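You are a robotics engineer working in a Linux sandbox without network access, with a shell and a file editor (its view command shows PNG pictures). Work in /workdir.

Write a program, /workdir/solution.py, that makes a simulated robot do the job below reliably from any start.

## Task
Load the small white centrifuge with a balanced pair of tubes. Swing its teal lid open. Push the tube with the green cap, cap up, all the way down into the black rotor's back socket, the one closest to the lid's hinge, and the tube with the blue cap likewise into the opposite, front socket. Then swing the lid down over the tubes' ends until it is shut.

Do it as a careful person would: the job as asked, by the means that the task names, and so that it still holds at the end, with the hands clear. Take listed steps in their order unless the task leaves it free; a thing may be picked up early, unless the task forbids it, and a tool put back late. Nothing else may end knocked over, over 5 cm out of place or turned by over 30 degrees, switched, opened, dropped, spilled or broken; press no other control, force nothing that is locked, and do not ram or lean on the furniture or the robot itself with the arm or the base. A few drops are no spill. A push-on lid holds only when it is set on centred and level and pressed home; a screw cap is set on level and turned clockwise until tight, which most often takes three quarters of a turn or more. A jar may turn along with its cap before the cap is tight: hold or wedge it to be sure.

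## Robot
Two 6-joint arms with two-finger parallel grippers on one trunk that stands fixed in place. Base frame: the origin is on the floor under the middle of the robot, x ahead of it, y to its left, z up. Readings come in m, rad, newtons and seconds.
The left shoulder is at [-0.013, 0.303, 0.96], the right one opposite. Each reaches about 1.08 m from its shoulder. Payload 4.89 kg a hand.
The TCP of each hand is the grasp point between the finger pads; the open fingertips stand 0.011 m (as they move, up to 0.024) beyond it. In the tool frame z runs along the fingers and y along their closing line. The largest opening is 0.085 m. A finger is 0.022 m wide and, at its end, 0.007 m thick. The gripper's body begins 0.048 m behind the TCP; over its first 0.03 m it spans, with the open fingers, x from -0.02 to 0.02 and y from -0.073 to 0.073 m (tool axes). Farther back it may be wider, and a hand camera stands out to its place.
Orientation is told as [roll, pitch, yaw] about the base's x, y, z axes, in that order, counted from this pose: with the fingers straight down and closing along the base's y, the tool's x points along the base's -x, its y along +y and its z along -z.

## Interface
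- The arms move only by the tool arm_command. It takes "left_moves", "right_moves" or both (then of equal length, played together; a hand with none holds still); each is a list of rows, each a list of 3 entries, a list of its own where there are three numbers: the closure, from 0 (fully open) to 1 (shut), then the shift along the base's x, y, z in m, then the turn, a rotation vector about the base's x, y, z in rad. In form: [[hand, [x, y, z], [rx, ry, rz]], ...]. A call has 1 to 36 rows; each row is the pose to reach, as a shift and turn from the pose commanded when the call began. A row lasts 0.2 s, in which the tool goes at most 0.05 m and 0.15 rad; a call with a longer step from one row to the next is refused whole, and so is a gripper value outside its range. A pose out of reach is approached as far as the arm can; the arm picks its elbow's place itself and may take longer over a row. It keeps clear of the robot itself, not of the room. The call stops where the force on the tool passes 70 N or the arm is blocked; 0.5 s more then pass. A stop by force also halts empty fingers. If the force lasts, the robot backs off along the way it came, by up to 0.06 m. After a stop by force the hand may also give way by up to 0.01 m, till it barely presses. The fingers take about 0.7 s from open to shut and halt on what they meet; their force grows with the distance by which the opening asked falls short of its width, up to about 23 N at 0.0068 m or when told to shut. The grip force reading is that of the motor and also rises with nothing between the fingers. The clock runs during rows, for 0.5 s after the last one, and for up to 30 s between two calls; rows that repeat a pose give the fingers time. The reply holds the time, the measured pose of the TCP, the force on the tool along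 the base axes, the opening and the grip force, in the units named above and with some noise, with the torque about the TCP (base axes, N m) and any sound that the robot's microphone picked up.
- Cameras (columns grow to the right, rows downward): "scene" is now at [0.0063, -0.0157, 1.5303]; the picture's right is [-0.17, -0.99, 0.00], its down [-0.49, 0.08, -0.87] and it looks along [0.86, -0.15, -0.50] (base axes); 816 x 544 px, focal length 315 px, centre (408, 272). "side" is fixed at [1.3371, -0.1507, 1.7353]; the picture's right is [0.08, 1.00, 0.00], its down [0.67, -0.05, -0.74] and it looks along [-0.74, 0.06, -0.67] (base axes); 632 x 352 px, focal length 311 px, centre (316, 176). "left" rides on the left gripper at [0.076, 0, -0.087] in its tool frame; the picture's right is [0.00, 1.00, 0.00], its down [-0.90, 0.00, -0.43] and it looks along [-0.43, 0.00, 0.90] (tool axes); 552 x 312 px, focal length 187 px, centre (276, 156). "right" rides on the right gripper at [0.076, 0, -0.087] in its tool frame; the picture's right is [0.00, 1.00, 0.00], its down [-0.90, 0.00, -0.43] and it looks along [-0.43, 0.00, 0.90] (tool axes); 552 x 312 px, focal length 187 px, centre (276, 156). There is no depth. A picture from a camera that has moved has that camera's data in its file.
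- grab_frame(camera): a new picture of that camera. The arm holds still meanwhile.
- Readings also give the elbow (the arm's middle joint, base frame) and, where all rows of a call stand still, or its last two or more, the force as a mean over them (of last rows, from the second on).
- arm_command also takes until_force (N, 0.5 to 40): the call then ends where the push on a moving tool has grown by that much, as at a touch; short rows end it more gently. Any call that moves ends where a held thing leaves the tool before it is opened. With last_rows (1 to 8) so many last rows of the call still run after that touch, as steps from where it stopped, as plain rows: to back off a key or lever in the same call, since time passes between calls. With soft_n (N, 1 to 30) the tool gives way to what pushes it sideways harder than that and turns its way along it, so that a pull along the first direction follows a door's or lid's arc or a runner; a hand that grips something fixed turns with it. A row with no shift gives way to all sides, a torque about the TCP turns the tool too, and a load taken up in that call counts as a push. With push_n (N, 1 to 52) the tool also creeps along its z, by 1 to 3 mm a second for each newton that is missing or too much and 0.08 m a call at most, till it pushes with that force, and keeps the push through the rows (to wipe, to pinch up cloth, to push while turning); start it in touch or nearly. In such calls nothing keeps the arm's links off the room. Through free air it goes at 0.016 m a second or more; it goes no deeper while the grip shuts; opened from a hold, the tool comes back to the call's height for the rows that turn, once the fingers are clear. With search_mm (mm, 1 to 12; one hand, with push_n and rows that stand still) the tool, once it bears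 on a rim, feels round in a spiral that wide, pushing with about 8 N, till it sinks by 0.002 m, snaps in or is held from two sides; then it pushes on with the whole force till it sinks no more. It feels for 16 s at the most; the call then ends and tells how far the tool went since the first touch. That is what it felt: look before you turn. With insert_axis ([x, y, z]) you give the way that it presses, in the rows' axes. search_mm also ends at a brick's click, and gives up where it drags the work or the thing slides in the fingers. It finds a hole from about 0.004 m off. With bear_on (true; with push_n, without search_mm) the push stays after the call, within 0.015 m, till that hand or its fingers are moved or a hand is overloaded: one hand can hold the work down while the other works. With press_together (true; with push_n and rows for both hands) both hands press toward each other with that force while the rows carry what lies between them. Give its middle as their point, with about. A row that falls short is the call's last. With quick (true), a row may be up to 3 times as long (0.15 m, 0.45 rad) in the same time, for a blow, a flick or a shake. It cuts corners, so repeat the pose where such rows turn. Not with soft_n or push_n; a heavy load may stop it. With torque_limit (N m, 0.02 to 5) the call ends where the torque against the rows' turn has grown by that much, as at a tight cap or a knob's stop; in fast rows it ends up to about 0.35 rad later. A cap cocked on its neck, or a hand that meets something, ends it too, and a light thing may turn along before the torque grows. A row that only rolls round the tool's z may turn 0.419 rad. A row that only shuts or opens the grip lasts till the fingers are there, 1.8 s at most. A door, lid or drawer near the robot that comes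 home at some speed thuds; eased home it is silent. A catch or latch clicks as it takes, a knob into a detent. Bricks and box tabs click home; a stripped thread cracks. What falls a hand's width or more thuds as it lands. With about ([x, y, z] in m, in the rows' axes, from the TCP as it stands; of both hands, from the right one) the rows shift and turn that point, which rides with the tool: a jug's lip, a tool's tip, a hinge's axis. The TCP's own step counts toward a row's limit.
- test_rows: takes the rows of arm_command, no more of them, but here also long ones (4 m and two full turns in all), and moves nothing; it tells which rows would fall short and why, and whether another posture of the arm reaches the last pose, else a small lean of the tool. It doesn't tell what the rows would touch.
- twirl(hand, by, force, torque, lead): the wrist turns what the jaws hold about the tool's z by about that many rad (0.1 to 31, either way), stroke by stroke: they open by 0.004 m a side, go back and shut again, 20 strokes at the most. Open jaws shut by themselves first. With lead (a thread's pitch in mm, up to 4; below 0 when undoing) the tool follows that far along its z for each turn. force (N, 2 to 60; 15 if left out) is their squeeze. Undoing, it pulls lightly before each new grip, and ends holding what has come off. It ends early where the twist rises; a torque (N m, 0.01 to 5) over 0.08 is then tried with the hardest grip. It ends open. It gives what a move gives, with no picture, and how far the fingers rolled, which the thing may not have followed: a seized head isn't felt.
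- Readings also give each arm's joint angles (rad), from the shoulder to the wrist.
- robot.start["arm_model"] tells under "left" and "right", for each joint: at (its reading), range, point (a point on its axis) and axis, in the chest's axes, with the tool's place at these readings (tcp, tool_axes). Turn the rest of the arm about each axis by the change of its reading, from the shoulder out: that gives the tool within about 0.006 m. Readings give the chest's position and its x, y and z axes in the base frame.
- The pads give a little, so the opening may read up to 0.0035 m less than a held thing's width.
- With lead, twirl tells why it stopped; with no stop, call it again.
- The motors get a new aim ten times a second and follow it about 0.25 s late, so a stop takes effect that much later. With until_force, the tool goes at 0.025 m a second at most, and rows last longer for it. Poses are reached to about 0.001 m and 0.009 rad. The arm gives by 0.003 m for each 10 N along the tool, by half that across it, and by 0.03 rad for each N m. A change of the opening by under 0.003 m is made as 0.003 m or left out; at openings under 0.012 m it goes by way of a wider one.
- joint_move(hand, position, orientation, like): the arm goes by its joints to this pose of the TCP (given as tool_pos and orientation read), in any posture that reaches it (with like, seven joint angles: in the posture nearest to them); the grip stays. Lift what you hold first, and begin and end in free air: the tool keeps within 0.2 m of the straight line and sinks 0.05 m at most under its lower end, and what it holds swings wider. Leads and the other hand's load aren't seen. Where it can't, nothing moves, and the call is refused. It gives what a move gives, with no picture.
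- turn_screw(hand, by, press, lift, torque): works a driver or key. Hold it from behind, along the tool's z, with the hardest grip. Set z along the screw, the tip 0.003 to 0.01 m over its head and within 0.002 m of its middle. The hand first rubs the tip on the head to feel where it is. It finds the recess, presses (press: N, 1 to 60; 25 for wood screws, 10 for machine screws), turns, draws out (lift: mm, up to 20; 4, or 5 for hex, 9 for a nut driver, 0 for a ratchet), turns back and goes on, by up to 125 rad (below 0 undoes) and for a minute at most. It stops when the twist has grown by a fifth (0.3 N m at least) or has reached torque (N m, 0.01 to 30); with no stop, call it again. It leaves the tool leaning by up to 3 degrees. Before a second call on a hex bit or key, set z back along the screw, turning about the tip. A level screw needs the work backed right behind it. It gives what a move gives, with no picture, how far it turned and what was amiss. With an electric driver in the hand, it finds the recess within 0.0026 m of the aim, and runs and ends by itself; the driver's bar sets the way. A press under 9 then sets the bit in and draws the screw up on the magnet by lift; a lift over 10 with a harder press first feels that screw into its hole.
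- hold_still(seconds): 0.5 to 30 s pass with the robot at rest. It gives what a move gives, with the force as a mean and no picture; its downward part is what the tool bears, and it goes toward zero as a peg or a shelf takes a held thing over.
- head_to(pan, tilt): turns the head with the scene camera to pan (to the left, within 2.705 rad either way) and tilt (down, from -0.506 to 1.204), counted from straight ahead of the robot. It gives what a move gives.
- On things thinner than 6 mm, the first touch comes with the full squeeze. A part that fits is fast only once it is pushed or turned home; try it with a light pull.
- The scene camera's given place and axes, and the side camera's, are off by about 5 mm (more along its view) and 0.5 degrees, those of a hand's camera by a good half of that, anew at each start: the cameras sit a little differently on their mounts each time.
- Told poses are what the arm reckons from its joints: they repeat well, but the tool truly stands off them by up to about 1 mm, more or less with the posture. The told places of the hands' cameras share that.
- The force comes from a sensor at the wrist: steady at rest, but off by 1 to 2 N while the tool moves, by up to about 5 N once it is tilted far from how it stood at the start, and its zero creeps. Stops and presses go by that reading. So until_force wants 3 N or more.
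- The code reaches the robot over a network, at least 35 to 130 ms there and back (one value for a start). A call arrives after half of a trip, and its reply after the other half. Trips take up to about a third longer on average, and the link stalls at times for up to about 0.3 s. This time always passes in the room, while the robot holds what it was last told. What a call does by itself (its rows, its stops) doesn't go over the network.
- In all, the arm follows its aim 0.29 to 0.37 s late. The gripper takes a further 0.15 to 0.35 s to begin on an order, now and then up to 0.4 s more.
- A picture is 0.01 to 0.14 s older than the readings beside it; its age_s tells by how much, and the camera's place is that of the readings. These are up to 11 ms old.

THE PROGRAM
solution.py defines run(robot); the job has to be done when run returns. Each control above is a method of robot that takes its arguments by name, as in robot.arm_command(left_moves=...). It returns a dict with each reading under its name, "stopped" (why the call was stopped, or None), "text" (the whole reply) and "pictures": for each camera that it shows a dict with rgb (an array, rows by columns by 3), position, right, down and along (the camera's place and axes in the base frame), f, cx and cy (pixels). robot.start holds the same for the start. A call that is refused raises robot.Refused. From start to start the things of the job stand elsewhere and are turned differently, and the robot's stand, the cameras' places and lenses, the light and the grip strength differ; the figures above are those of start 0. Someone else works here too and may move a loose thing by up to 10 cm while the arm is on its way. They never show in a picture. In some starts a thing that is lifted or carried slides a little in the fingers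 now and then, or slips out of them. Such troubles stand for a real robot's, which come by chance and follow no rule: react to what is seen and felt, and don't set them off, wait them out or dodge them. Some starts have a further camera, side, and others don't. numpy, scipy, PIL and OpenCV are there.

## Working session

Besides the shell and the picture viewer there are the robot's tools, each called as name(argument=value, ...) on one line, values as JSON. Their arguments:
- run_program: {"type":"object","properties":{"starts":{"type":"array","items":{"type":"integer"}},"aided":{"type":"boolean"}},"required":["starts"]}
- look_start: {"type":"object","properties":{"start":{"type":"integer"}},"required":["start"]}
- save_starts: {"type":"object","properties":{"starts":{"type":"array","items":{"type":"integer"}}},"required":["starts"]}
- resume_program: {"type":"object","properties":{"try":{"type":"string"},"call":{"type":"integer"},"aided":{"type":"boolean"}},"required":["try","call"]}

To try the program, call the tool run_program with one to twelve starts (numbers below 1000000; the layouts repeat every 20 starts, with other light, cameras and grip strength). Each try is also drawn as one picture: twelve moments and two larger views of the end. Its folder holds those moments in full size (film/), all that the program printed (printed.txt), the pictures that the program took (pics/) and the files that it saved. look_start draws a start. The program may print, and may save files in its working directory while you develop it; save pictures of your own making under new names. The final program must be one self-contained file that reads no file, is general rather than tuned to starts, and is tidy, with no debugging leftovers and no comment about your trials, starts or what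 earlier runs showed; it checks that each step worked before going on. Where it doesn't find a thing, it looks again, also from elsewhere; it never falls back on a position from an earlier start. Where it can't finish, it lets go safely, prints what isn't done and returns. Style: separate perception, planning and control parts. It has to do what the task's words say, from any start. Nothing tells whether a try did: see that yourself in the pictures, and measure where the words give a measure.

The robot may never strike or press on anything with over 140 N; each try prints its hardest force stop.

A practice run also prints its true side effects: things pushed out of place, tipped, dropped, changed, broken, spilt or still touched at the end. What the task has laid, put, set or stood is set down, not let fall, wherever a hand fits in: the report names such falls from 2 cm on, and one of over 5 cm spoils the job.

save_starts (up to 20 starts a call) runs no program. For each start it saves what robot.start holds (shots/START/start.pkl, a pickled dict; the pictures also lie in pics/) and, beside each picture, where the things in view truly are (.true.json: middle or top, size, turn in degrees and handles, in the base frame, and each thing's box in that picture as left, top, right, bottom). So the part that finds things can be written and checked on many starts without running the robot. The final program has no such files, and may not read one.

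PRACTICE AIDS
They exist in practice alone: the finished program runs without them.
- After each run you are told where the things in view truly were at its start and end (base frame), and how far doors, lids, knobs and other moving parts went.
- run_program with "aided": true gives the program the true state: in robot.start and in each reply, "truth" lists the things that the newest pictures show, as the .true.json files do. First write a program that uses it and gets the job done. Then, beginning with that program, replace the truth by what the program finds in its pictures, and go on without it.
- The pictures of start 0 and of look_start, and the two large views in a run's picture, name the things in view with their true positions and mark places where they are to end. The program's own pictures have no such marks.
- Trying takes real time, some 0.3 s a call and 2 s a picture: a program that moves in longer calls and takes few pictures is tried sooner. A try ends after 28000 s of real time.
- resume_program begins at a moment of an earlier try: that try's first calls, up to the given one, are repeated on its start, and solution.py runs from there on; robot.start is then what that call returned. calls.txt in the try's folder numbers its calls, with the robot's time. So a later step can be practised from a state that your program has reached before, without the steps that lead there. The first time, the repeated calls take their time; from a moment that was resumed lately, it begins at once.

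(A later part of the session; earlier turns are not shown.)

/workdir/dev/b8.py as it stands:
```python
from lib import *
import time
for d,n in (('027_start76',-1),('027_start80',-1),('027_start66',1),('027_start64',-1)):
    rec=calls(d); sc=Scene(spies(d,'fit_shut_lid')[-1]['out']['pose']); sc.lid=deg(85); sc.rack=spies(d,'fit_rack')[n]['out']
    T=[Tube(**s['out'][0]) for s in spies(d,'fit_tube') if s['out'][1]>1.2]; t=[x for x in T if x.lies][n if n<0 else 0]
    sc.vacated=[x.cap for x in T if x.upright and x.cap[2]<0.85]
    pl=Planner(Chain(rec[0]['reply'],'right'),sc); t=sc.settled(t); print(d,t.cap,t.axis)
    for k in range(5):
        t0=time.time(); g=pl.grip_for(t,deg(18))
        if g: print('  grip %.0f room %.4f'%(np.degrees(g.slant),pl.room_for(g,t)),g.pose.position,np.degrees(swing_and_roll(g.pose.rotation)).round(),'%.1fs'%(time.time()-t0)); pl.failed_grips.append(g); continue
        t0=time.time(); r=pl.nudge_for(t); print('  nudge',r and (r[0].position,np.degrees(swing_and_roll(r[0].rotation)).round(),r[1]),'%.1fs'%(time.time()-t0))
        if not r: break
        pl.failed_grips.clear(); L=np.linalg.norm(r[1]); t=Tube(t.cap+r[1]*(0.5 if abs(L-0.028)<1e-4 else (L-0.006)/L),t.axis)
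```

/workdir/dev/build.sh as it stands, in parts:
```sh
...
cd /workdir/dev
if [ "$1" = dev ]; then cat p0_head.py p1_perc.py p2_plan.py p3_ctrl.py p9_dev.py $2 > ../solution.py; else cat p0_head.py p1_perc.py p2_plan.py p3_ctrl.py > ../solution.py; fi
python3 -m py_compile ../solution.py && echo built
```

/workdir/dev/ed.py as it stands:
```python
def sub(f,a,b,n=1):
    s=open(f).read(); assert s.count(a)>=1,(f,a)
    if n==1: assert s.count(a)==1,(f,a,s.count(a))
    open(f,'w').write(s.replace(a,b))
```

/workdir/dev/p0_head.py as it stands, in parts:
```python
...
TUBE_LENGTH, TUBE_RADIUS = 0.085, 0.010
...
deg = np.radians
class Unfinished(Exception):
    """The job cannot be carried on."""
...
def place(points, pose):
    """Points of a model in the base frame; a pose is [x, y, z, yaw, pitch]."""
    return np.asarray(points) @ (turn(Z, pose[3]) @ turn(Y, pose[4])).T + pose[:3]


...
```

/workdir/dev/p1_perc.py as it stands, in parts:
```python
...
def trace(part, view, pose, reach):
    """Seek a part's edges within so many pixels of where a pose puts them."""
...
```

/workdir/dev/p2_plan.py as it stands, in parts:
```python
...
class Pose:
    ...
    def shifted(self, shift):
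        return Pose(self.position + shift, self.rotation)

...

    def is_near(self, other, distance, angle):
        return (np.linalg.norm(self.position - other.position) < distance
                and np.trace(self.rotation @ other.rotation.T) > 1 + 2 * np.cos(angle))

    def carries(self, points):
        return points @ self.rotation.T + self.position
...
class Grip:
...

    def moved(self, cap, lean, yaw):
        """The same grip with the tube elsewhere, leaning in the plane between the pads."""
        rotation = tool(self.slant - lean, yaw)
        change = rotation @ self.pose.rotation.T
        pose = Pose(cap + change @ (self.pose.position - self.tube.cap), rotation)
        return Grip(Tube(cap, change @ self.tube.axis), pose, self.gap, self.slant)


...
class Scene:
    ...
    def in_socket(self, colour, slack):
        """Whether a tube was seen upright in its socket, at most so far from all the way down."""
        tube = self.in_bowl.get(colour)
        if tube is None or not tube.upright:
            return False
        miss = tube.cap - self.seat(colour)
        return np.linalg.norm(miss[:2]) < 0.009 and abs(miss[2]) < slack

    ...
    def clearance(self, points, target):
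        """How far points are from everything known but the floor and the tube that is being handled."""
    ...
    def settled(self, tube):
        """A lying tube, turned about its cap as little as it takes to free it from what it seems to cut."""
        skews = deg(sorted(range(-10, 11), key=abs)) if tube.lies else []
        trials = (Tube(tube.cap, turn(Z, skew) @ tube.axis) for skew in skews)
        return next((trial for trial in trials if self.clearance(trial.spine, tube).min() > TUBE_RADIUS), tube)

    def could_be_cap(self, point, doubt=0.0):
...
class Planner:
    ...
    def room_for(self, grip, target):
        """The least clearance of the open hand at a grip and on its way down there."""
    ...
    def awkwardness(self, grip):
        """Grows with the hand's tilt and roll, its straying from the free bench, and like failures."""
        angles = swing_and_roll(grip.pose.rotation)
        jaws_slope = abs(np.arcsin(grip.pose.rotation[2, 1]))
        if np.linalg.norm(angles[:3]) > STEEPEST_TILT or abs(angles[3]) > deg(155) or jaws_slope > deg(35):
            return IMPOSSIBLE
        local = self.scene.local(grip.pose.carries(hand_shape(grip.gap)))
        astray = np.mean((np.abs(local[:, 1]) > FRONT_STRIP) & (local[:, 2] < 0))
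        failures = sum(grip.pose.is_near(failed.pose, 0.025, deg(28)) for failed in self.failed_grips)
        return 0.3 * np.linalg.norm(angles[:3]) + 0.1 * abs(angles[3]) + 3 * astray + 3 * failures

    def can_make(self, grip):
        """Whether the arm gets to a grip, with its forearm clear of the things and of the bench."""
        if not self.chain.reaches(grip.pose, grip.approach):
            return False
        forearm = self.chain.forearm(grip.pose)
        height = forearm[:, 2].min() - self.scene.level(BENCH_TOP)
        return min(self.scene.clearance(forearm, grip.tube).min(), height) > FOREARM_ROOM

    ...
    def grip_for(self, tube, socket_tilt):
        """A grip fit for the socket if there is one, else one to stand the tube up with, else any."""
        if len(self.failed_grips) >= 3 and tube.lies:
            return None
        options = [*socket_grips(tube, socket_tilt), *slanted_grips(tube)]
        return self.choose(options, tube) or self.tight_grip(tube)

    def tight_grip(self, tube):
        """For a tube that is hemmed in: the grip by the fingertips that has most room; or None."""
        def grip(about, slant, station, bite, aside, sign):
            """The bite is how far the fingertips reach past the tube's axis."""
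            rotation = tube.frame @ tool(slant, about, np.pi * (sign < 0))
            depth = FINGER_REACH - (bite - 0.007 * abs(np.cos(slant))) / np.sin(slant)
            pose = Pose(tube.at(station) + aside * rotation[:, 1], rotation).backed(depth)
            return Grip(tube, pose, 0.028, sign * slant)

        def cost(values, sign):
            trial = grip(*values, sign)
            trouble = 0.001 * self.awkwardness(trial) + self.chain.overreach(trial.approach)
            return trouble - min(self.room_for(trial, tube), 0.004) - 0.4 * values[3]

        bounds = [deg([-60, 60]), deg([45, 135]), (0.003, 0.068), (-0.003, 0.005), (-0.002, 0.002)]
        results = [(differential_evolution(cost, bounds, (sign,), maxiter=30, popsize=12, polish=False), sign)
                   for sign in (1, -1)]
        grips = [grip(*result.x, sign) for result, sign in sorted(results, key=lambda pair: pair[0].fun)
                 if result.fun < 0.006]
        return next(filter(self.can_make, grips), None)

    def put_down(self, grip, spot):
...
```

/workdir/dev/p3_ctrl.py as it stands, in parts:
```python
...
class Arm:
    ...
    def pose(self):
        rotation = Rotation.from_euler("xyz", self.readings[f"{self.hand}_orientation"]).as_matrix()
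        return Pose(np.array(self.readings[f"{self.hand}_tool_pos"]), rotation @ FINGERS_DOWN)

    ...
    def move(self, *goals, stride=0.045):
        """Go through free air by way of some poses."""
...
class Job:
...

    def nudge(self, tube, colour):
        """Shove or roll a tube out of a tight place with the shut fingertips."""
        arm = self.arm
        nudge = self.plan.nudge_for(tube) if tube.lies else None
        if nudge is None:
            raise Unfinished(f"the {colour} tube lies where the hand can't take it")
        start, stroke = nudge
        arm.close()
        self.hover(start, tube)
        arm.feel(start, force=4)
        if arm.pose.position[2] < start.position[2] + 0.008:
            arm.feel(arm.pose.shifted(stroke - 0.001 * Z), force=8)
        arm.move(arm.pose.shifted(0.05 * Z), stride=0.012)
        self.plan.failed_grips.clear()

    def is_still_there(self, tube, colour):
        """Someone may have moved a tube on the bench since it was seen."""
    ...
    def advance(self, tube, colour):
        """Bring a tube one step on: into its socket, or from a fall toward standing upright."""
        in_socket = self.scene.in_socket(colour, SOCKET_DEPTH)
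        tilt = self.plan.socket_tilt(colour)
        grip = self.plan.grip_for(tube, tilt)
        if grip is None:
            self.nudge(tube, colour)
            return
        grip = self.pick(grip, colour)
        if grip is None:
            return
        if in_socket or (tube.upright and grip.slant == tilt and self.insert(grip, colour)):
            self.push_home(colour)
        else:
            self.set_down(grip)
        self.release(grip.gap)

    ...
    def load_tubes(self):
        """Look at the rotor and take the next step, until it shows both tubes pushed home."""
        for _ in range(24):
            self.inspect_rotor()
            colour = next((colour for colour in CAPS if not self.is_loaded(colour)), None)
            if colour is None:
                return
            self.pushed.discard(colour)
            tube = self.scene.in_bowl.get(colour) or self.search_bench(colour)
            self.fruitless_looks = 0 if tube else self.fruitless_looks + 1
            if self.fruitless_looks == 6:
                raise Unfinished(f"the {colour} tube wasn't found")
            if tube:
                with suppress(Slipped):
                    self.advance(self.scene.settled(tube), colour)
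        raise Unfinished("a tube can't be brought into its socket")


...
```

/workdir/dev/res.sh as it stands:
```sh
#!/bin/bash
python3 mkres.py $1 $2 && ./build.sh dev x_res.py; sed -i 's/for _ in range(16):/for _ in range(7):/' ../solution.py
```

```bash
cd /workdir/dev; cat > /tmp/e.py <<'E'
from ed import sub
sub('p2_plan.py','''    def is_near(self, other, distance, angle):
        return (np.linalg.norm(self.position - other.position) < distance
                and np.trace(self.rotation @ other.rotation.T) > 1 + 2 * np.cos(angle))

''','')
sub('p2_plan.py','''    def moved(self, cap, lean, yaw):
''','''    def resembles(self, other):
        """Whether two grips put the fingers in nearly the same place."""
        alignment = np.abs(np.sum(self.pose.rotation * other.pose.rotation, axis=0)).min()
        return np.linalg.norm(self.pose.position - other.pose.position) < 0.025 and alignment > np.cos(deg(28))

    def moved(self, cap, lean, yaw):
''')
sub('p2_plan.py','''        failures = sum(grip.pose.is_near(failed.pose, 0.025, deg(28)) for failed in self.failed_grips)
''','''        failures = sum(map(grip.resembles, self.failed_grips))
''')
sub('p2_plan.py','''        if len(self.failed_grips) >= 3 and tube.lies:
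            return None
''','')
sub('p2_plan.py','''        grips = [grip(*result.x, sign) for result, sign in sorted(results, key=lambda pair: pair[0].fun)
                 if result.fun < 0.006]
        return next(filter(self.can_make, grips), None)
''','''        grips = [grip(*result.x, sign) for result, sign in sorted(results, key=lambda pair: pair[0].fun)
                 if result.fun < 0.01]
        return next((best for best in grips if self.room_for(best, tube) > -0.004 and self.can_make(best)), None)
''')
sub('p2_plan.py','''        return next((trial for trial in trials if self.clearance(trial.spine, tube).min() > TUBE_RADIUS), tube)
''','''        return next((free for free in trials if self.clearance(free.spine, tube).min() > TUBE_RADIUS), tube)
''')
sub('p2_plan.py','''        return np.linalg.norm(self.pose.position - other.pose.position) < 0.025 and alignment > np.cos(deg(28))
''','''        distance = np.linalg.norm(self.pose.position - other.pose.position)
        return distance < 0.025 and alignment > np.cos(deg(28))
''')
sub('p2_plan.py','''        return next((best for best in grips if self.room_for(best, tube) > -0.004 and self.can_make(best)), None)
''','''        return next(filter(self.can_make, (best for best in grips if self.room_for(best, tube) > -0.004)), None)
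''')
sub('p2_plan.py','''        return next(filter(self.can_make, (best for best in grips if self.room_for(best, tube) > -0.004)), None)
''','''        roomy = [best for best in grips if self.room_for(best, tube) > -0.004]
        return next(filter(self.can_make, roomy), None)
''')
sub('p3_ctrl.py','''    def nudge(self, tube, colour):
        """Shove or roll a tube out of a tight place with the shut fingertips."""
''','''    def nudge(self, tube):
        """Shove or roll a tube out of a tight place with the shut fingertips. Returns whether it tried."""
''')
sub('p3_ctrl.py','''            raise Unfinished(f"the {colour} tube lies where the hand can't take it")
        start, stroke = nudge
''','''            return False
        start, stroke = nudge
''')
sub('p3_ctrl.py','''        arm.move(arm.pose.shifted(0.05 * Z), stride=0.012)
        self.plan.failed_grips.clear()
''','''        arm.move(arm.pose.shifted(0.05 * Z), stride=0.012)
        self.plan.failed_grips.clear()
        return True
''')
sub('p3_ctrl.py','''        if grip is None:
            self.nudge(tube, colour)
            return
''','''        if (grip is None or len(self.plan.failed_grips) >= 3) and self.nudge(tube):
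            return
        if grip is None:
            raise Unfinished(f"the {colour} tube lies where the hand can't take it")
''')
sub('b8.py',"g=pl.grip_for(t,deg(18))","g=pl.grip_for(t,deg(18)) if len(pl.failed_grips)<3 else None")
sub('res.sh','range(16)','range(24)')
E
PYTHONPATH=. python3 /tmp/e.py; python3 b8.py; awk 'length>110{print FILENAME": "FNR": "length}' p[0-3]*.py; ./build.sh dev x_drop2.py
```

```text
027_start76 [ 0.6211 -0.0666  0.7524] [-0.0299  0.9996 -0.    ]
  nudge (array([ 0.6198, -0.1577,  0.7734]), array([ 0.,  0.,  0., -2.]), array([-0.0041,  0.1359,  0.    ])) 0.2s
  grip 90 room 0.0181 [0.6178 0.0453 0.7664] [  0.   0.   0. -92.] 0.6s
  grip 55 room 0.0359 [0.6171 0.0666 0.7686] [-35.  -1.   0. -92.] 0.6s
  grip 90 room 0.0181 [0.6178 0.0453 0.7664] [  0.   0.   0. -92.] 0.8s
  nudge (array([ 0.62  , -0.0276,  0.7734]), array([ 0.,  0.,  0., -2.]), array([-0.0008,  0.026 ,  0.    ])) 0.2s
027_start80 [ 0.6368 -0.1721  0.7499] [ 0.072  -0.9974  0.    ]
  grip 84 room 0.0021 [ 0.6414 -0.1708  0.7739] [ 5.  7.  0. 86.] 6.6s
  grip 114 room -0.0029 [ 0.6374 -0.0952  0.769 ] [-25.  11.   0.  83.] 7.0s
  grip 94 room -0.0036 [ 0.6381 -0.1406  0.7681] [-5. 14.  0. 85.] 6.8s
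  nudge (array([ 0.6382, -0.1921,  0.7709]), array([ 0.,  0.,  0., -4.]), array([-0.0098,  0.1356, -0.    ])) 0.1s
  grip -90 room 0.0092 [ 0.6249 -0.0076  0.7639] [ -0.   0.   0. -94.] 0.3s
027_start66 [ 0.6153 -0.4257  0.7518] [-0.6236 -0.7818  0.    ]
  grip -55 room 0.0885 [ 0.6132 -0.4283  0.7679] [ 27. -22.   0. -51.] 0.1s
  grip -90 room 0.0201 [ 0.6577 -0.3725  0.7658] [ -0.   0.   0. -51.] 0.3s
  grip -90 room 0.0497 [ 0.6371 -0.3983  0.7658] [ -0.   0.   0. -51.] 0.3s
  nudge (array([ 0.6028, -0.4413,  0.7728]), array([ 0.,  0.,  0., 39.]), array([ 0.0162,  0.0203, -0.    ])) 0.1s
  grip -55 room 0.0701 [ 0.6257 -0.4126  0.7679] [ 27. -22.   0. -51.] 0.2s
027_start64 [ 0.331  -0.1007  0.7501] [-0.5581 -0.8298  0.    ]
  grip -55 room 0.0743 [ 0.3291 -0.1034  0.7663] [ 29. -20.   0. -56.] 0.1s
  grip -90 room 0.0451 [ 0.3505 -0.0716  0.7641] [  0.   0.   0. -56.] 0.1s
  grip -90 room 0.0452 [ 0.3689 -0.0442  0.7641] [  0.   0.   0. -56.] 0.1s
  nudge (array([ 0.3508, -0.0712,  0.7791]), array([ 0.,  0.,  0., 34.]), array([ 0.0232, -0.0156,  0.    ])) 0.1s
  grip -55 room 0.0625 [ 0.3408 -0.1112  0.7663] [ 29. -20.   0. -56.] 0.1s
built
```

run_program(starts=[64,66,73,76,80,81], aided=true)

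```text
start 64: the program ran to its end; ended at 526 s after 242 calls; force stops 0; side effects: none; picture: runs/028_start64/film.png
truly, at the start (base frame, m): centrifuge lid middle [0.885, -0.15, 0.957], turned to -0.0 degrees (shut 0.0, open 95.0); suspension tube middle [0.47, -0.241, 0.787], turned 180.0 degrees; suspension tube middle [0.47, -0.121, 0.787], turned 180.0 degrees
truly, at the end (base frame, m): centrifuge lid middle [0.885, -0.15, 0.957], turned to -0.0 degrees (shut 0.0, open 95.0); suspension tube middle [0.942, -0.152, 0.892], turned 134.0 degrees; suspension tube middle [0.818, -0.15, 0.892], turned 103.0 degrees; centrifuge timer dial middle [0.677, -0.22, 0.826], turned to 0.0 degrees (shut 0.0, open 120.0); centrifuge start key middle [0.664, -0.09, 0.802], slid to -0.0 (shut 0.0, open 0.003); suspension tube middle [0.469, -0.201, 0.787], turned 162.0 degrees; suspension tube middle [0.469, -0.161, 0.787], turned -171.0 degrees; spin rack middle [0.468, -0.181, 0.76], turned -91.0 degrees; mortar middle [0.7, -0.43, 0.785], turned 180.0 degrees; centrifuge power switch middle [0.8, 0.018, 0.795], turned to -7.0 degrees (shut -7.0, open 7.0); pestle middle [0.45, -0.41, 0.759], turned -70.0 degrees
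truly, parts that move: centrifuge lid turns from 0 (shut) to 95 (open) degrees: -0 at the start, -0 to 88.2 on the way, -0 at the end; centrifuge timer dial turns from 0 (shut) to 120 (open) degrees: 0 at the start, 0 to 0 on the way, 0 at the end; centrifuge start key slides from 0 (shut) to 3 (open) mm: -0 at the start, -0 to -0 on the way, -0 at the end; centrifuge power switch turns from -7 (shut) to 7 (open) degrees: -7 at the start, -7 to -7 on the way, -7 at the end; planetary mill timer dial turns from 0 (shut) to 120 (open) degrees: 0 at the start, 0 to 0 on the way, 0 at the end; centrifuge rotor turns from 0 (shut) to 360 (open) degrees: 0 at the start, -0.7 to 0 on the way, -0.7 at the end; milling pedestal second drawer slides from 0 (shut) to 330 (open) mm: 0 at the start, 0 to 0 on the way, 0 at the end
DROP 0 23 -0.404

start 66: the program ran to its end; ended at 404 s after 188 calls; force stops 0; side effects: none; picture: runs/028_start66/film.png
truly, at the start (base frame, m): centrifuge lid middle [0.885, -0.15, 0.957], turned to -0.0 degrees (shut 0.0, open 95.0); suspension tube middle [0.365, -0.19, 0.787], turned 180.0 degrees; suspension tube middle [0.365, -0.07, 0.787], turned 180.0 degrees
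truly, at the end (base frame, m): centrifuge lid middle [0.885, -0.15, 0.957], turned to 0.0 degrees (shut 0.0, open 95.0); suspension tube middle [0.941, -0.152, 0.892], turned -83.0 degrees; suspension tube middle [0.817, -0.15, 0.892], turned 90.0 degrees; centrifuge timer dial middle [0.677, -0.22, 0.826], turned to -0.0 degrees (shut 0.0, open 120.0); centrifuge start key middle [0.664, -0.09, 0.802], slid to -0.0 (shut 0.0, open 0.003); suspension tube middle [0.365, -0.15, 0.787], turned 162.0 degrees; suspension tube middle [0.365, -0.11, 0.787], turned -171.0 degrees; spin rack middle [0.365, -0.13, 0.76], turned -90.0 degrees; mortar middle [0.7, -0.43, 0.785], turned 180.0 degrees; pestle middle [0.45, -0.41, 0.759], turned -70.0 degrees
truly, parts that move: centrifuge lid turns from 0 (shut) to 95 (open) degrees: -0 at the start, -0 to 88.6 on the way, 0 at the end; centrifuge timer dial turns from 0 (shut) to 120 (open) degrees: -0 at the start, -0 to -0 on the way, -0 at the end; centrifuge start key slides from 0 (shut) to 3 (open) mm: -0 at the start, -0 to -0 on the way, -0 at the end; planetary mill timer dial turns from 0 (shut) to 120 (open) degrees: 0 at the start, 0 to 0 on the way, 0 at the end; centrifuge rotor turns from 0 (shut) to 360 (open) degrees: 0 at the start, -0.9 to 0.2 on the way, -0.9 at the end; milling pedestal second drawer slides from 0 (shut) to 330 (open) mm: 0 at the start, 0 to 0 on the way, 0 at the end
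DROP 0 27 -0.325

start 73: the program ran to its end; ended at 593 s after 255 calls; force stops 0; side effects: none; picture: runs/028_start73/film.png
truly, at the start (base frame, m): centrifuge lid middle [0.885, -0.15, 0.957], turned to -0.0 degrees (shut 0.0, open 95.0); suspension tube middle [0.547, -0.19, 0.787], turned 180.0 degrees; suspension tube middle [0.547, -0.07, 0.787], turned 180.0 degrees
truly, at the end (base frame, m): centrifuge lid middle [0.885, -0.15, 0.957], turned to 0.0 degrees (shut 0.0, open 95.0); suspension tube middle [0.942, -0.153, 0.892], turned -102.0 degrees; suspension tube middle [0.817, -0.148, 0.892], turned 135.0 degrees; centrifuge timer dial middle [0.677, -0.22, 0.826], turned to -0.0 degrees (shut 0.0, open 120.0); suspension tube middle [0.547, -0.15, 0.787], turned 162.0 degrees; centrifuge start key middle [0.664, -0.09, 0.802], slid to -0.0 (shut 0.0, open 0.003); suspension tube middle [0.547, -0.11, 0.787], turned -170.0 degrees; spin rack middle [0.547, -0.13, 0.76], turned -90.0 degrees; mortar middle [0.7, -0.43, 0.785], turned 180.0 degrees; centrifuge power switch middle [0.8, 0.018, 0.795], turned to -7.0 degrees (shut -7.0, open 7.0); pestle middle [0.45, -0.41, 0.759], turned -70.0 degrees
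truly, parts that move: centrifuge lid turns from 0 (shut) to 95 (open) degrees: -0 at the start, -0 to 89.1 on the way, 0 at the end; centrifuge timer dial turns from 0 (shut) to 120 (open) degrees: -0 at the start, -0 to -0 on the way, -0 at the end; centrifuge start key slides from 0 (shut) to 3 (open) mm: -0 at the start, -0 to -0 on the way, -0 at the end; centrifuge power switch turns from -7 (shut) to 7 (open) degrees: -7 at the start, -7 to -7 on the way, -7 at the end; planetary mill timer dial turns from 0 (shut) to 120 (open) degrees: -0 at the start, -0 to -0 on the way, -0 at the end; centrifuge rotor turns from 0 (shut) to 360 (open) degrees: 0 at the start, -2.2 to 0 on the way, -1.9 at the end; milling pedestal second drawer slides from 0 (shut) to 330 (open) mm: 0 at the start, 0 to 0 on the way, 0 at the end
DROP 1 22 -0.304

start 76: the program ran to its end; ended at 241 s after 102 calls; force stops 0; side effects: tube was dropped, not set down; picture: runs/028_start76/film.png
truly, at the start (base frame, m): centrifuge lid middle [0.885, -0.15, 0.957], turned to -0.0 degrees (shut 0.0, open 95.0); suspension tube middle [0.565, -0.19, 0.787], turned 180.0 degrees; suspension tube middle [0.565, -0.07, 0.787], turned 180.0 degrees
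truly, at the end (base frame, m): centrifuge lid middle [1.041, -0.15, 1.117], turned to 88.6 degrees (shut 0.0, open 95.0); suspension tube middle [0.625, -0.159, 0.751], turned 0.0 degrees; centrifuge back socket top [0.942, -0.15, 0.85], turned -90.0 degrees; suspension tube middle [0.565, -0.07, 0.787], turned 180.0 degrees; centrifuge timer dial middle [0.677, -0.22, 0.826], turned to 0.0 degrees (shut 0.0, open 120.0); centrifuge start key middle [0.664, -0.09, 0.802], slid to -0.0 (shut 0.0, open 0.003); suspension tube middle [0.565, -0.11, 0.787], turned -170.0 degrees; suspension tube middle [0.566, -0.15, 0.787], turned 165.0 degrees; spin rack middle [0.565, -0.13, 0.76], turned -90.0 degrees; centrifuge rotor middle [0.88, -0.15, 0.851], turned to 0.0 degrees (shut 0.0, open 360.0); centrifuge power switch middle [0.8, 0.018, 0.795], turned to -7.0 degrees (shut -7.0, open 7.0); planetary mill timer dial middle [0.617, 0.24, 0.833], turned to 0.0 degrees (shut 0.0, open 120.0)
truly, parts that move: centrifuge lid turns from 0 (shut) to 95 (open) degrees: -0 at the start, -0 to 88.6 on the way, 88.6 at the end; centrifuge timer dial turns from 0 (shut) to 120 (open) degrees: 0 at the start, 0 to 0 on the way, 0 at the end; centrifuge start key slides from 0 (shut) to 3 (open) mm: -0 at the start, -0 to -0 on the way, -0 at the end; centrifuge power switch turns from -7 (shut) to 7 (open) degrees: -7 at the start, -7 to -7 on the way, -7 at the end; planetary mill timer dial turns from 0 (shut) to 120 (open) degrees: 0 at the start, 0 to 0 on the way, 0 at the end; centrifuge rotor turns from 0 (shut) to 360 (open) degrees: 0 at the start, 0 to 0 on the way, 0 at the end; milling pedestal second drawer slides from 0 (shut) to 330 (open) mm: 0 at the start,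 0 to 0 on the way, 0 at the end
DROP 0 18 -0.439
Stopped: the green tube lies where the hand can't take it. Not done: load the green tube, load the blue tube, shut the lid.

start 80: the program ran to its end; ended at 771 s after 338 calls; force stops 0; side effects: tube was dropped, not set down; picture: runs/028_start80/film.png
truly, at the start (base frame, m): centrifuge lid middle [0.935, -0.15, 0.957], turned to -0.0 degrees (shut 0.0, open 95.0); suspension tube middle [0.594, -0.19, 0.787], turned 180.0 degrees; suspension tube middle [0.594, -0.07, 0.787], turned 180.0 degrees
truly, at the end (base frame, m): centrifuge lid middle [0.935, -0.15, 0.957], turned to 0.0 degrees (shut 0.0, open 95.0); suspension tube middle [0.991, -0.151, 0.892], turned 88.0 degrees; suspension tube middle [0.868, -0.149, 0.892], turned 137.0 degrees; centrifuge timer dial middle [0.727, -0.22, 0.826], turned to 0.0 degrees (shut 0.0, open 120.0); suspension tube middle [0.593, -0.15, 0.787], turned 163.0 degrees; centrifuge start key middle [0.714, -0.09, 0.802], slid to -0.0 (shut 0.0, open 0.003); suspension tube middle [0.593, -0.11, 0.787], turned -170.0 degrees; spin rack middle [0.592, -0.13, 0.76], turned -89.0 degrees; mortar middle [0.75, -0.43, 0.785], turned 180.0 degrees; centrifuge power switch middle [0.85, 0.018, 0.795], turned to -7.0 degrees (shut -7.0, open 7.0); pestle middle [0.5, -0.41, 0.759], turned -70.0 degrees
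truly, parts that move: centrifuge lid turns from 0 (shut) to 95 (open) degrees: -0 at the start, -0 to 82.8 on the way, 0 at the end; centrifuge timer dial turns from 0 (shut) to 120 (open) degrees: 0 at the start, 0 to 0 on the way, 0 at the end; centrifuge start key slides from 0 (shut) to 3 (open) mm: -0 at the start, -0 to -0 on the way, -0 at the end; centrifuge power switch turns from -7 (shut) to 7 (open) degrees: -7 at the start, -7 to -7 on the way, -7 at the end; planetary mill timer dial turns from 0 (shut) to 120 (open) degrees: 0 at the start, 0 to 0 on the way, 0 at the end; centrifuge rotor turns from 0 (shut) to 360 (open) degrees: 0 at the start, -1 to 0.2 on the way, -1 at the end; milling pedestal second drawer slides from 0 (shut) to 330 (open) mm: 0 at the start, 0 to 0 on the way, 0 at the end; planetary mill start key slides from 0 (shut) to 3 (open) mm: -0 at the start, -0 to -0 on the way, -0 at the end
DROP 1 18 -0.462

start 81: the program ran to its end; ended at 476 s after 215 calls; force stops 0; side effects: none; picture: runs/028_start81/film.png
truly, at the start (base frame, m): centrifuge lid middle [0.885, -0.05, 0.957], turned to -0.0 degrees (shut 0.0, open 95.0); suspension tube middle [0.47, -0.05, 0.787], turned -180.0 degrees; suspension tube middle [0.47, 0.07, 0.787], turned -180.0 degrees
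truly, at the end (base frame, m): centrifuge lid middle [0.885, -0.05, 0.957], turned to 0.0 degrees (shut 0.0, open 95.0); suspension tube middle [0.941, -0.05, 0.892], turned -74.0 degrees; suspension tube middle [0.817, -0.049, 0.892], turned 99.0 degrees; centrifuge timer dial middle [0.677, -0.12, 0.826], turned to -0.0 degrees (shut 0.0, open 120.0); centrifuge start key middle [0.664, 0.01, 0.802], slid to -0.0 (shut 0.0, open 0.003); suspension tube middle [0.47, -0.01, 0.787], turned 162.0 degrees; suspension tube middle [0.47, 0.03, 0.787], turned -171.0 degrees; spin rack middle [0.469, 0.01, 0.76], turned -90.0 degrees; mortar middle [0.7, -0.33, 0.785], turned 180.0 degrees; pestle middle [0.45, -0.31, 0.759], turned -70.0 degrees
truly, parts that move: centrifuge lid turns from 0 (shut) to 95 (open) degrees: -0 at the start, -0 to 85.6 on the way, 0 at the end; centrifuge timer dial turns from 0 (shut) to 120 (open) degrees: -0 at the start, -0 to -0 on the way, -0 at the end; centrifuge start key slides from 0 (shut) to 3 (open) mm: -0 at the start, -0 to -0 on the way, -0 at the end; planetary mill timer dial turns from 0 (shut) to 120 (open) degrees: 0 at the start, 0 to 0 on the way, 0 at the end; centrifuge rotor turns from 0 (shut) to 360 (open) degrees: 0 at the start, -0.2 to 0.3 on the way, -0.2 at the end; milling pedestal second drawer slides from 0 (shut) to 330 (open) mm: 0 at the start, 0 to 0 on the way, 0 at the end; centrifuge power switch turns from -7 (shut) to 7 (open) degrees: -7 at the start, -7 to -7 on the way, -7 at the end; planetary mill start key slides from 0 (shut) to 3 (open) mm: -0 at the start, -0 to -0 on the way, -0 at the end
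DROP 0 23 -0.404
```

```bash
cd /workdir/dev; python3 ev.py 028_start76 028_start80 028_start73 028_start64; python3 rs.py ../runs/028_start76 56 | cut -c1-210
```

```text
/028_start64 8 open_lid lid:88.8 
   34 inspect_rotor 41 search_bench g[ 0.469 -0.241  0.823](1.9) grip:18 52 pick 58 insert 
   59 inspect_rotor 66 search_bench g[ 0.565 -0.185  0.75 ][ 0.99  0.15 -0.  ](1.7) grip:90 77 pick 83 set_down 
   87 inspect_rotor 94 search_bench g[0.567 0.005 0.75 ][0.58 0.81 0.  ](1.5) grip:90 105 pick 111 set_down 
   115 inspect_rotor 122 search_bench g[ 0.403 -0.025  0.75 ][0.49 0.87 0.  ](1.5) grip:55 133 pick 139 set_down 
   143 inspect_rotor 150 search_bench g[ 0.549 -0.024  0.817](1.7) grip:18 161 pick 167 insert 169 push_home 
   172 inspect_rotor g[ 0.94  -0.151  0.928](1.6) 179 search_bench b[ 0.469 -0.121  0.822](1.9) grip:15 190 pick 196 insert 198 push_home 
   201 inspect_rotor g[ 0.941 -0.152  0.928](1.6) b[ 0.818 -0.15   0.928](1.7) 
   208 shut_lid lid:89.2 lid:-0.4
/028_start73 8 open_lid lid:88.9 
   34 inspect_rotor 41 search_bench g[ 0.548 -0.19   0.826](1.9) grip:18 52 pick 58 insert 60 push_home 
   63 inspect_rotor g[ 0.942 -0.152  0.93 ](1.7) 70 search_bench b[ 0.548 -0.071  0.825](1.8) grip:15 81 pick 87 insert 
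   88 inspect_rotor g[ 0.942 -0.152  0.93 ](1.6) b[ 0.856 -0.119  0.861][ 0.5  -0.87  0.  ](1.7) grip:75 95 pick 100 set_down 
   104 inspect_rotor g[ 0.942 -0.154  0.93 ](1.6) 112 search_bench b[ 0.435 -0.251  0.753][ 0.48 -0.88  0.  ](1.8) grip:55 123 pick 
   127 inspect_rotor g[ 0.941 -0.154  0.931](1.6) 135 search_bench b[ 0.371 -0.343  0.753][-0.9  -0.43  0.  ](1.8) grip:-135 146 pick 152 set_down 
   156 inspect_rotor g[ 0.941 -0.154  0.93 ](1.6) 163 search_bench b[ 0.444 -0.196  0.752][ 0.48 -0.88  0.  ](1.8) grip:55 174 pick 180 set_down 
   184 inspect_rotor g[ 0.941 -0.154  0.931](1.6) 192 search_bench b[ 0.396 -0.268  0.82 ](1.7) grip:15 203 pick 209 insert 211 push_home 
   214 inspect_rotor g[ 0.942 -0.153  0.929](1.6) b[ 0.818 -0.147  0.93 ](1.8) 
   221 shut_lid lid:89.0 lid:-0.3
/028_start76 8 open_lid lid:88.7 
   34 inspect_rotor 41 search_bench g[ 0.565 -0.191  0.825](1.8) g[ 0.66  -0.101  0.809][-0.48 -0.44  0.76](1.2) grip:18 52 pick 58 insert 
   59 inspect_rotor 66 search_bench g[ 0.624 -0.099  0.753][-0.09  1.    0.  ](1.5) g[ 0.665 -0.083  0.8  ][-0.22  0.53  0.82](1.1) grip:None 77 nudge 
   82 inspect_rotor 89 search_bench g[ 0.627 -0.124  0.755][-0.05  1.   -0.  ](1.5) g[ 0.665 -0.1    0.802][-0.18 -0.76  0.62](1.1) grip:None
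/028_start80 8 open_lid lid:82.8 
   33 inspect_rotor 40 search_bench g[ 0.593 -0.189  0.824](1.9) grip:30 51 pick 57 insert 59 push_home 
   62 inspect_rotor g[ 0.99  -0.149  0.929](1.6) 69 search_bench b[ 0.593 -0.069  0.824](1.9) grip:15 80 pick 86 insert 
   87 inspect_rotor g[ 0.99  -0.149  0.929](1.6) 94 search_bench b[ 0.695 -0.075  0.806][ 0.61 -0.02  0.79](1.8) grip:70 105 pick 111 set_down !!111 stopped in row 5 (right hand): the held thing left the tool; the comma 
   112 inspect_rotor g[ 0.989 -0.149  0.929](1.6) 119 search_bench b[ 0.615 -0.064  0.791][-0.84  0.12  0.53](1.7) grip:-70 130 pick 136 set_down !!136 stopped in row 7 (right hand): the held thing left the tool; the comma 
   137 inspect_rotor g[ 0.989 -0.149  0.929](1.6) 144 search_bench b[ 0.618 -0.004  0.751][-0.82  0.57 -0.  ](1.8) grip:-55 155 pick 161 set_down !!161 stopped in row 7 (right hand): the held thing left the tool; the comma 
   162 inspect_rotor g[ 0.989 -0.149  0.929](1.6) 169 search_bench b[ 0.667 -0.124  0.751][-0.06 -1.   -0.  ](1.7) grip:-82 180 pick 
   187 inspect_rotor g[ 0.99  -0.149  0.928](1.6) 194 search_bench b[ 0.667 -0.125  0.752][-0.05 -1.    0.  ](1.7) grip:None 205 nudge 
   210 inspect_rotor g[ 0.989 -0.149  0.929](1.6) 217 search_bench b[0.673 0.012 0.749][-0.03 -1.    0.  ](1.7) grip:-90 230 pick 236 set_down 
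   240 inspect_rotor g[ 0.99  -0.149  0.929](1.6) 247 search_bench b[ 0.445 -0.225  0.75 ][-0.49 -0.87 -0.  ](1.8) grip:-55 258 pick 264 set_down 
   268 inspect_rotor g[ 0.989 -0.149  0.929](1.6) 275 search_bench b[ 0.465 -0.069  0.818](1.6) grip:15 286 pick 292 insert 294 push_home 
   297 inspect_rotor g[ 0.99  -0.151  0.929](1.6) b[ 0.867 -0.148  0.929](1.8) 
   304 shut_lid lid:83.2 lid:-0.4
56 111 load_tubes/advance/pick/feel r 11 [ 0.5647 -0.1912  0.8254] F [-0.5  1.7  0. ] w 0.0423  
57 113 load_tubes/advance/pick/close/drive_jaws r 2 [ 0.5647 -0.1915  0.8256] F [-0.4  1.8  0.2] w 0.0219  
58 119 load_tubes/advance/insert/move r 27 [ 0.9423 -0.1508  1.0534] F [-1.9  1.4 -0.5] w 0.0000  thud
59 121 load_tubes/inspect_rotor/open/drive_jaws r 2 [ 0.9427 -0.1512  1.0533] F [-1.4  1.  -0.7] w 0.0852  
60 127 load_tubes/inspect_rotor/look_round/look_from/move r 24 [ 0.8524 -0.1307  1.0008] F [-0.6  0.7  0.8] w 0.0852  
61   look right load_tubes/inspect_rotor/look_round/look_from
62 131 load_tubes/inspect_rotor/look_round/look_from/move r 17 [ 0.875  -0.1508  1.0015] F [-1.2  1.   0.7] w 0.0852  
63   look right load_tubes/inspect_rotor/look_round/look_from
64 136 load_tubes/inspect_rotor/look_round/look_from/move r 17 [ 0.8519 -0.17    1.0006] F [-0.8  1.2  0.5] w 0.0852  
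65   look right load_tubes/inspect_rotor/look_round/look_from
      spy fit_rotor [] [ 0.8803 -0.151   0.8901  0.0002 -0.    ] [0.99] [-0.6 -1.4 -1.3  0.9 -0.  -0.9] dt 0.3
66 137 load_tubes/search_bench/open/drive_jaws r 2 [ 0.8519 -0.17    1.0006] F [-1.   0.9  0.5] w 0.0852  
67 144 load_tubes/search_bench/look_round/look_from/move r 31 [ 0.415  -0.0813  1.1173] F [-0.2  0.  -0.3] w 0.0852  
68   look right load_tubes/search_bench/look_round/look_from
69 147 load_tubes/search_bench/look_round/look_from/move r 9 [ 0.4152 -0.2212  1.1177] F [0.2 1.  0.4] w 0.0852  
70   look right load_tubes/search_bench/look_round/look_from
71 153 load_tubes/search_bench/look_round/look_from/move r 25 [ 0.6367 -0.1175  0.9511] F [-0.5  0.4  0.4] w 0.0852  
72   look right load_tubes/search_bench/look_round/look_from
73 156 load_tubes/search_bench/look_round/look_from/move r 14 [ 0.6528 -0.0982  0.952 ] F [-1.5  1.   1.4] w 0.0852  
74   look right load_tubes/search_bench/look_round/look_from
75 160 load_tubes/search_bench/look_round/look_from/move r 14 [ 0.6357 -0.0782  0.9511] F [-0.6 -0.3  0.4] w 0.0852  
76   look right load_tubes/search_bench/look_round/look_from
      spy fit_tube ['green'] cap [ 0.624  -0.0985  0.7532] axis [-0.09  1.    0.  ] 1.534 dt 0.3
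      spy fit_tube ['green'] cap [ 0.6651 -0.0834  0.8   ] axis [-0.22  0.53  0.82] 1.075 dt 0.3
      spy fit_rack [] [ 0.5652 -0.1312  0.7406  1.5719  0.    ] dt 0.1
      spy grip_for [] None dt 7.6
      spy nudge_for [] {'position': array([ 0.6153, -0.0785,  0.7737]), 'rotation': array([[ 0.9781, -0.0014,  0.2079],
       [-0.0014, -1.    , -0.0003],
       [ 0.2079,  0.    , -0.9781]])} [-0.    -0.026 -0.   ] dt 0.2
77 171 load_tubes/advance/nudge/close/drive_jaws r 2 [ 0.6357 -0.0783  0.951 ] F [-0.1 -0.8  0.6] w 0.0000  
78 176 load_tubes/advance/nudge/hover/move r 24 [ 0.6153 -0.0787  0.8802] F [-0.7  0.5  0.2] w 0.0000  
79 182 load_tubes/advance/nudge/feel r 23 [ 0.6161 -0.0788  0.7743] F [-0.9  1.3  0.1] w 0.0000  
80 184 load_tubes/advance/nudge/feel r 7 [ 0.6157 -0.1045  0.7731] F [-0.7  0.9  0.2] w 0.0000  
81 186 load_tubes/advance/nudge/move r 6 [ 0.6155 -0.1046  0.8233] F [-1.5  1.7 -0.7] w 0.0000  
82 188 load_tubes/inspect_rotor/open/drive_jaws r 2 [ 0.6155 -0.1046  0.8232] F [-1.3  1.6 -0.7] w 0.0849  
83 194 load_tubes/inspect_rotor/look_round/look_from/move r 27 [ 0.852  -0.131   1.0002] F [-0.5 -0.4  0.1] w 0.0849  
84   look right load_tubes/inspect_rotor/look_round/look_from
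85 199 load_tubes/inspect_rotor/look_round/look_from/move r 17 [ 0.8747 -0.1511  1.0023] F [-0.8  0.6 -0.3] w 0.0849  
86   look right load_tubes/inspect_rotor/look_round/look_from
87 203 load_tubes/inspect_rotor/look_round/look_from/move r 17 [ 0.8526 -0.17    1.0008] F [-0.4  0.8  0.1] w 0.0849  
88   look right load_tubes/inspect_rotor/look_round/look_from
      spy fit_rotor [] [ 0.8802 -0.1509  0.8898 -0.0009  0.    ] [0.99] [-0.7 -1.4 -1.3  1.2 -0.5 -1.1] dt 0.2
89 204 load_tubes/search_bench/open/drive_jaws r 2 [ 0.8526 -0.1701  1.0008] F [-0.6  0.9  0.1] w 0.0849  
90 211 load_tubes/search_bench/look_round/look_from/move r 31 [ 0.4154 -0.0808  1.1171] F [-0.6  0.1  0.5] w 0.0849  
91   look right load_tubes/search_bench/look_round/look_from
92 214 load_tubes/search_bench/look_round/look_from/move r 9 [ 0.4144 -0.2206  1.1176] F [0.2 0.6 0.7] w 0.0849  
93   look right load_tubes/search_bench/look_round/look_from
94 220 load_tubes/search_bench/look_round/look_from/move r 25 [ 0.6339 -0.145   0.9507] F [-1.3  1.   1.1] w 0.0849  
95   look right load_tubes/search_bench/look_round/look_from
96 224 load_tubes/search_bench/look_round/look_from/move r 14 [ 0.6496 -0.125   0.9523] F [-0.8  0.9  0.9] w 0.0849  
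97   look right load_tubes/search_bench/look_round/look_from
98 227 load_tubes/search_bench/look_round/look_from/move r 14 [ 0.6334 -0.1056  0.9515] F [-1.5  1.1 -0.1] w 0.0849  
99   look right load_tubes/search_bench/look_round/look_from
      spy fit_tube ['green'] cap [ 0.6273 -0.1244  0.755 ] axis [-0.05  1.   -0.  ] 1.533 dt 0.3
      spy fit_tube ['green'] cap [ 0.6649 -0.1005  0.8016] axis [-0.18 -0.76  0.62] 1.064 dt 0.2
      spy fit_rack [] [ 0.5651 -0.1314  0.7403  1.571  -0.    ] dt 0.1
      spy grip_for [] None dt 7.3
      spy nudge_for [] None dt 0.2
100 237 open/drive_jaws r 2 [ 0.6334 -0.1057  0.9515] F [-1.4  1.1  0. ] w 0.0849  
101 240 feel r 10 [ 0.6298 -0.1054  0.991 ] F [-0.6  0.7  0.2] w 0.0849  
102 241 move r 4 [ 0.6298 -0.1063  1.1039] F [-0.3  0.4  0.2] w 0.0849  
```

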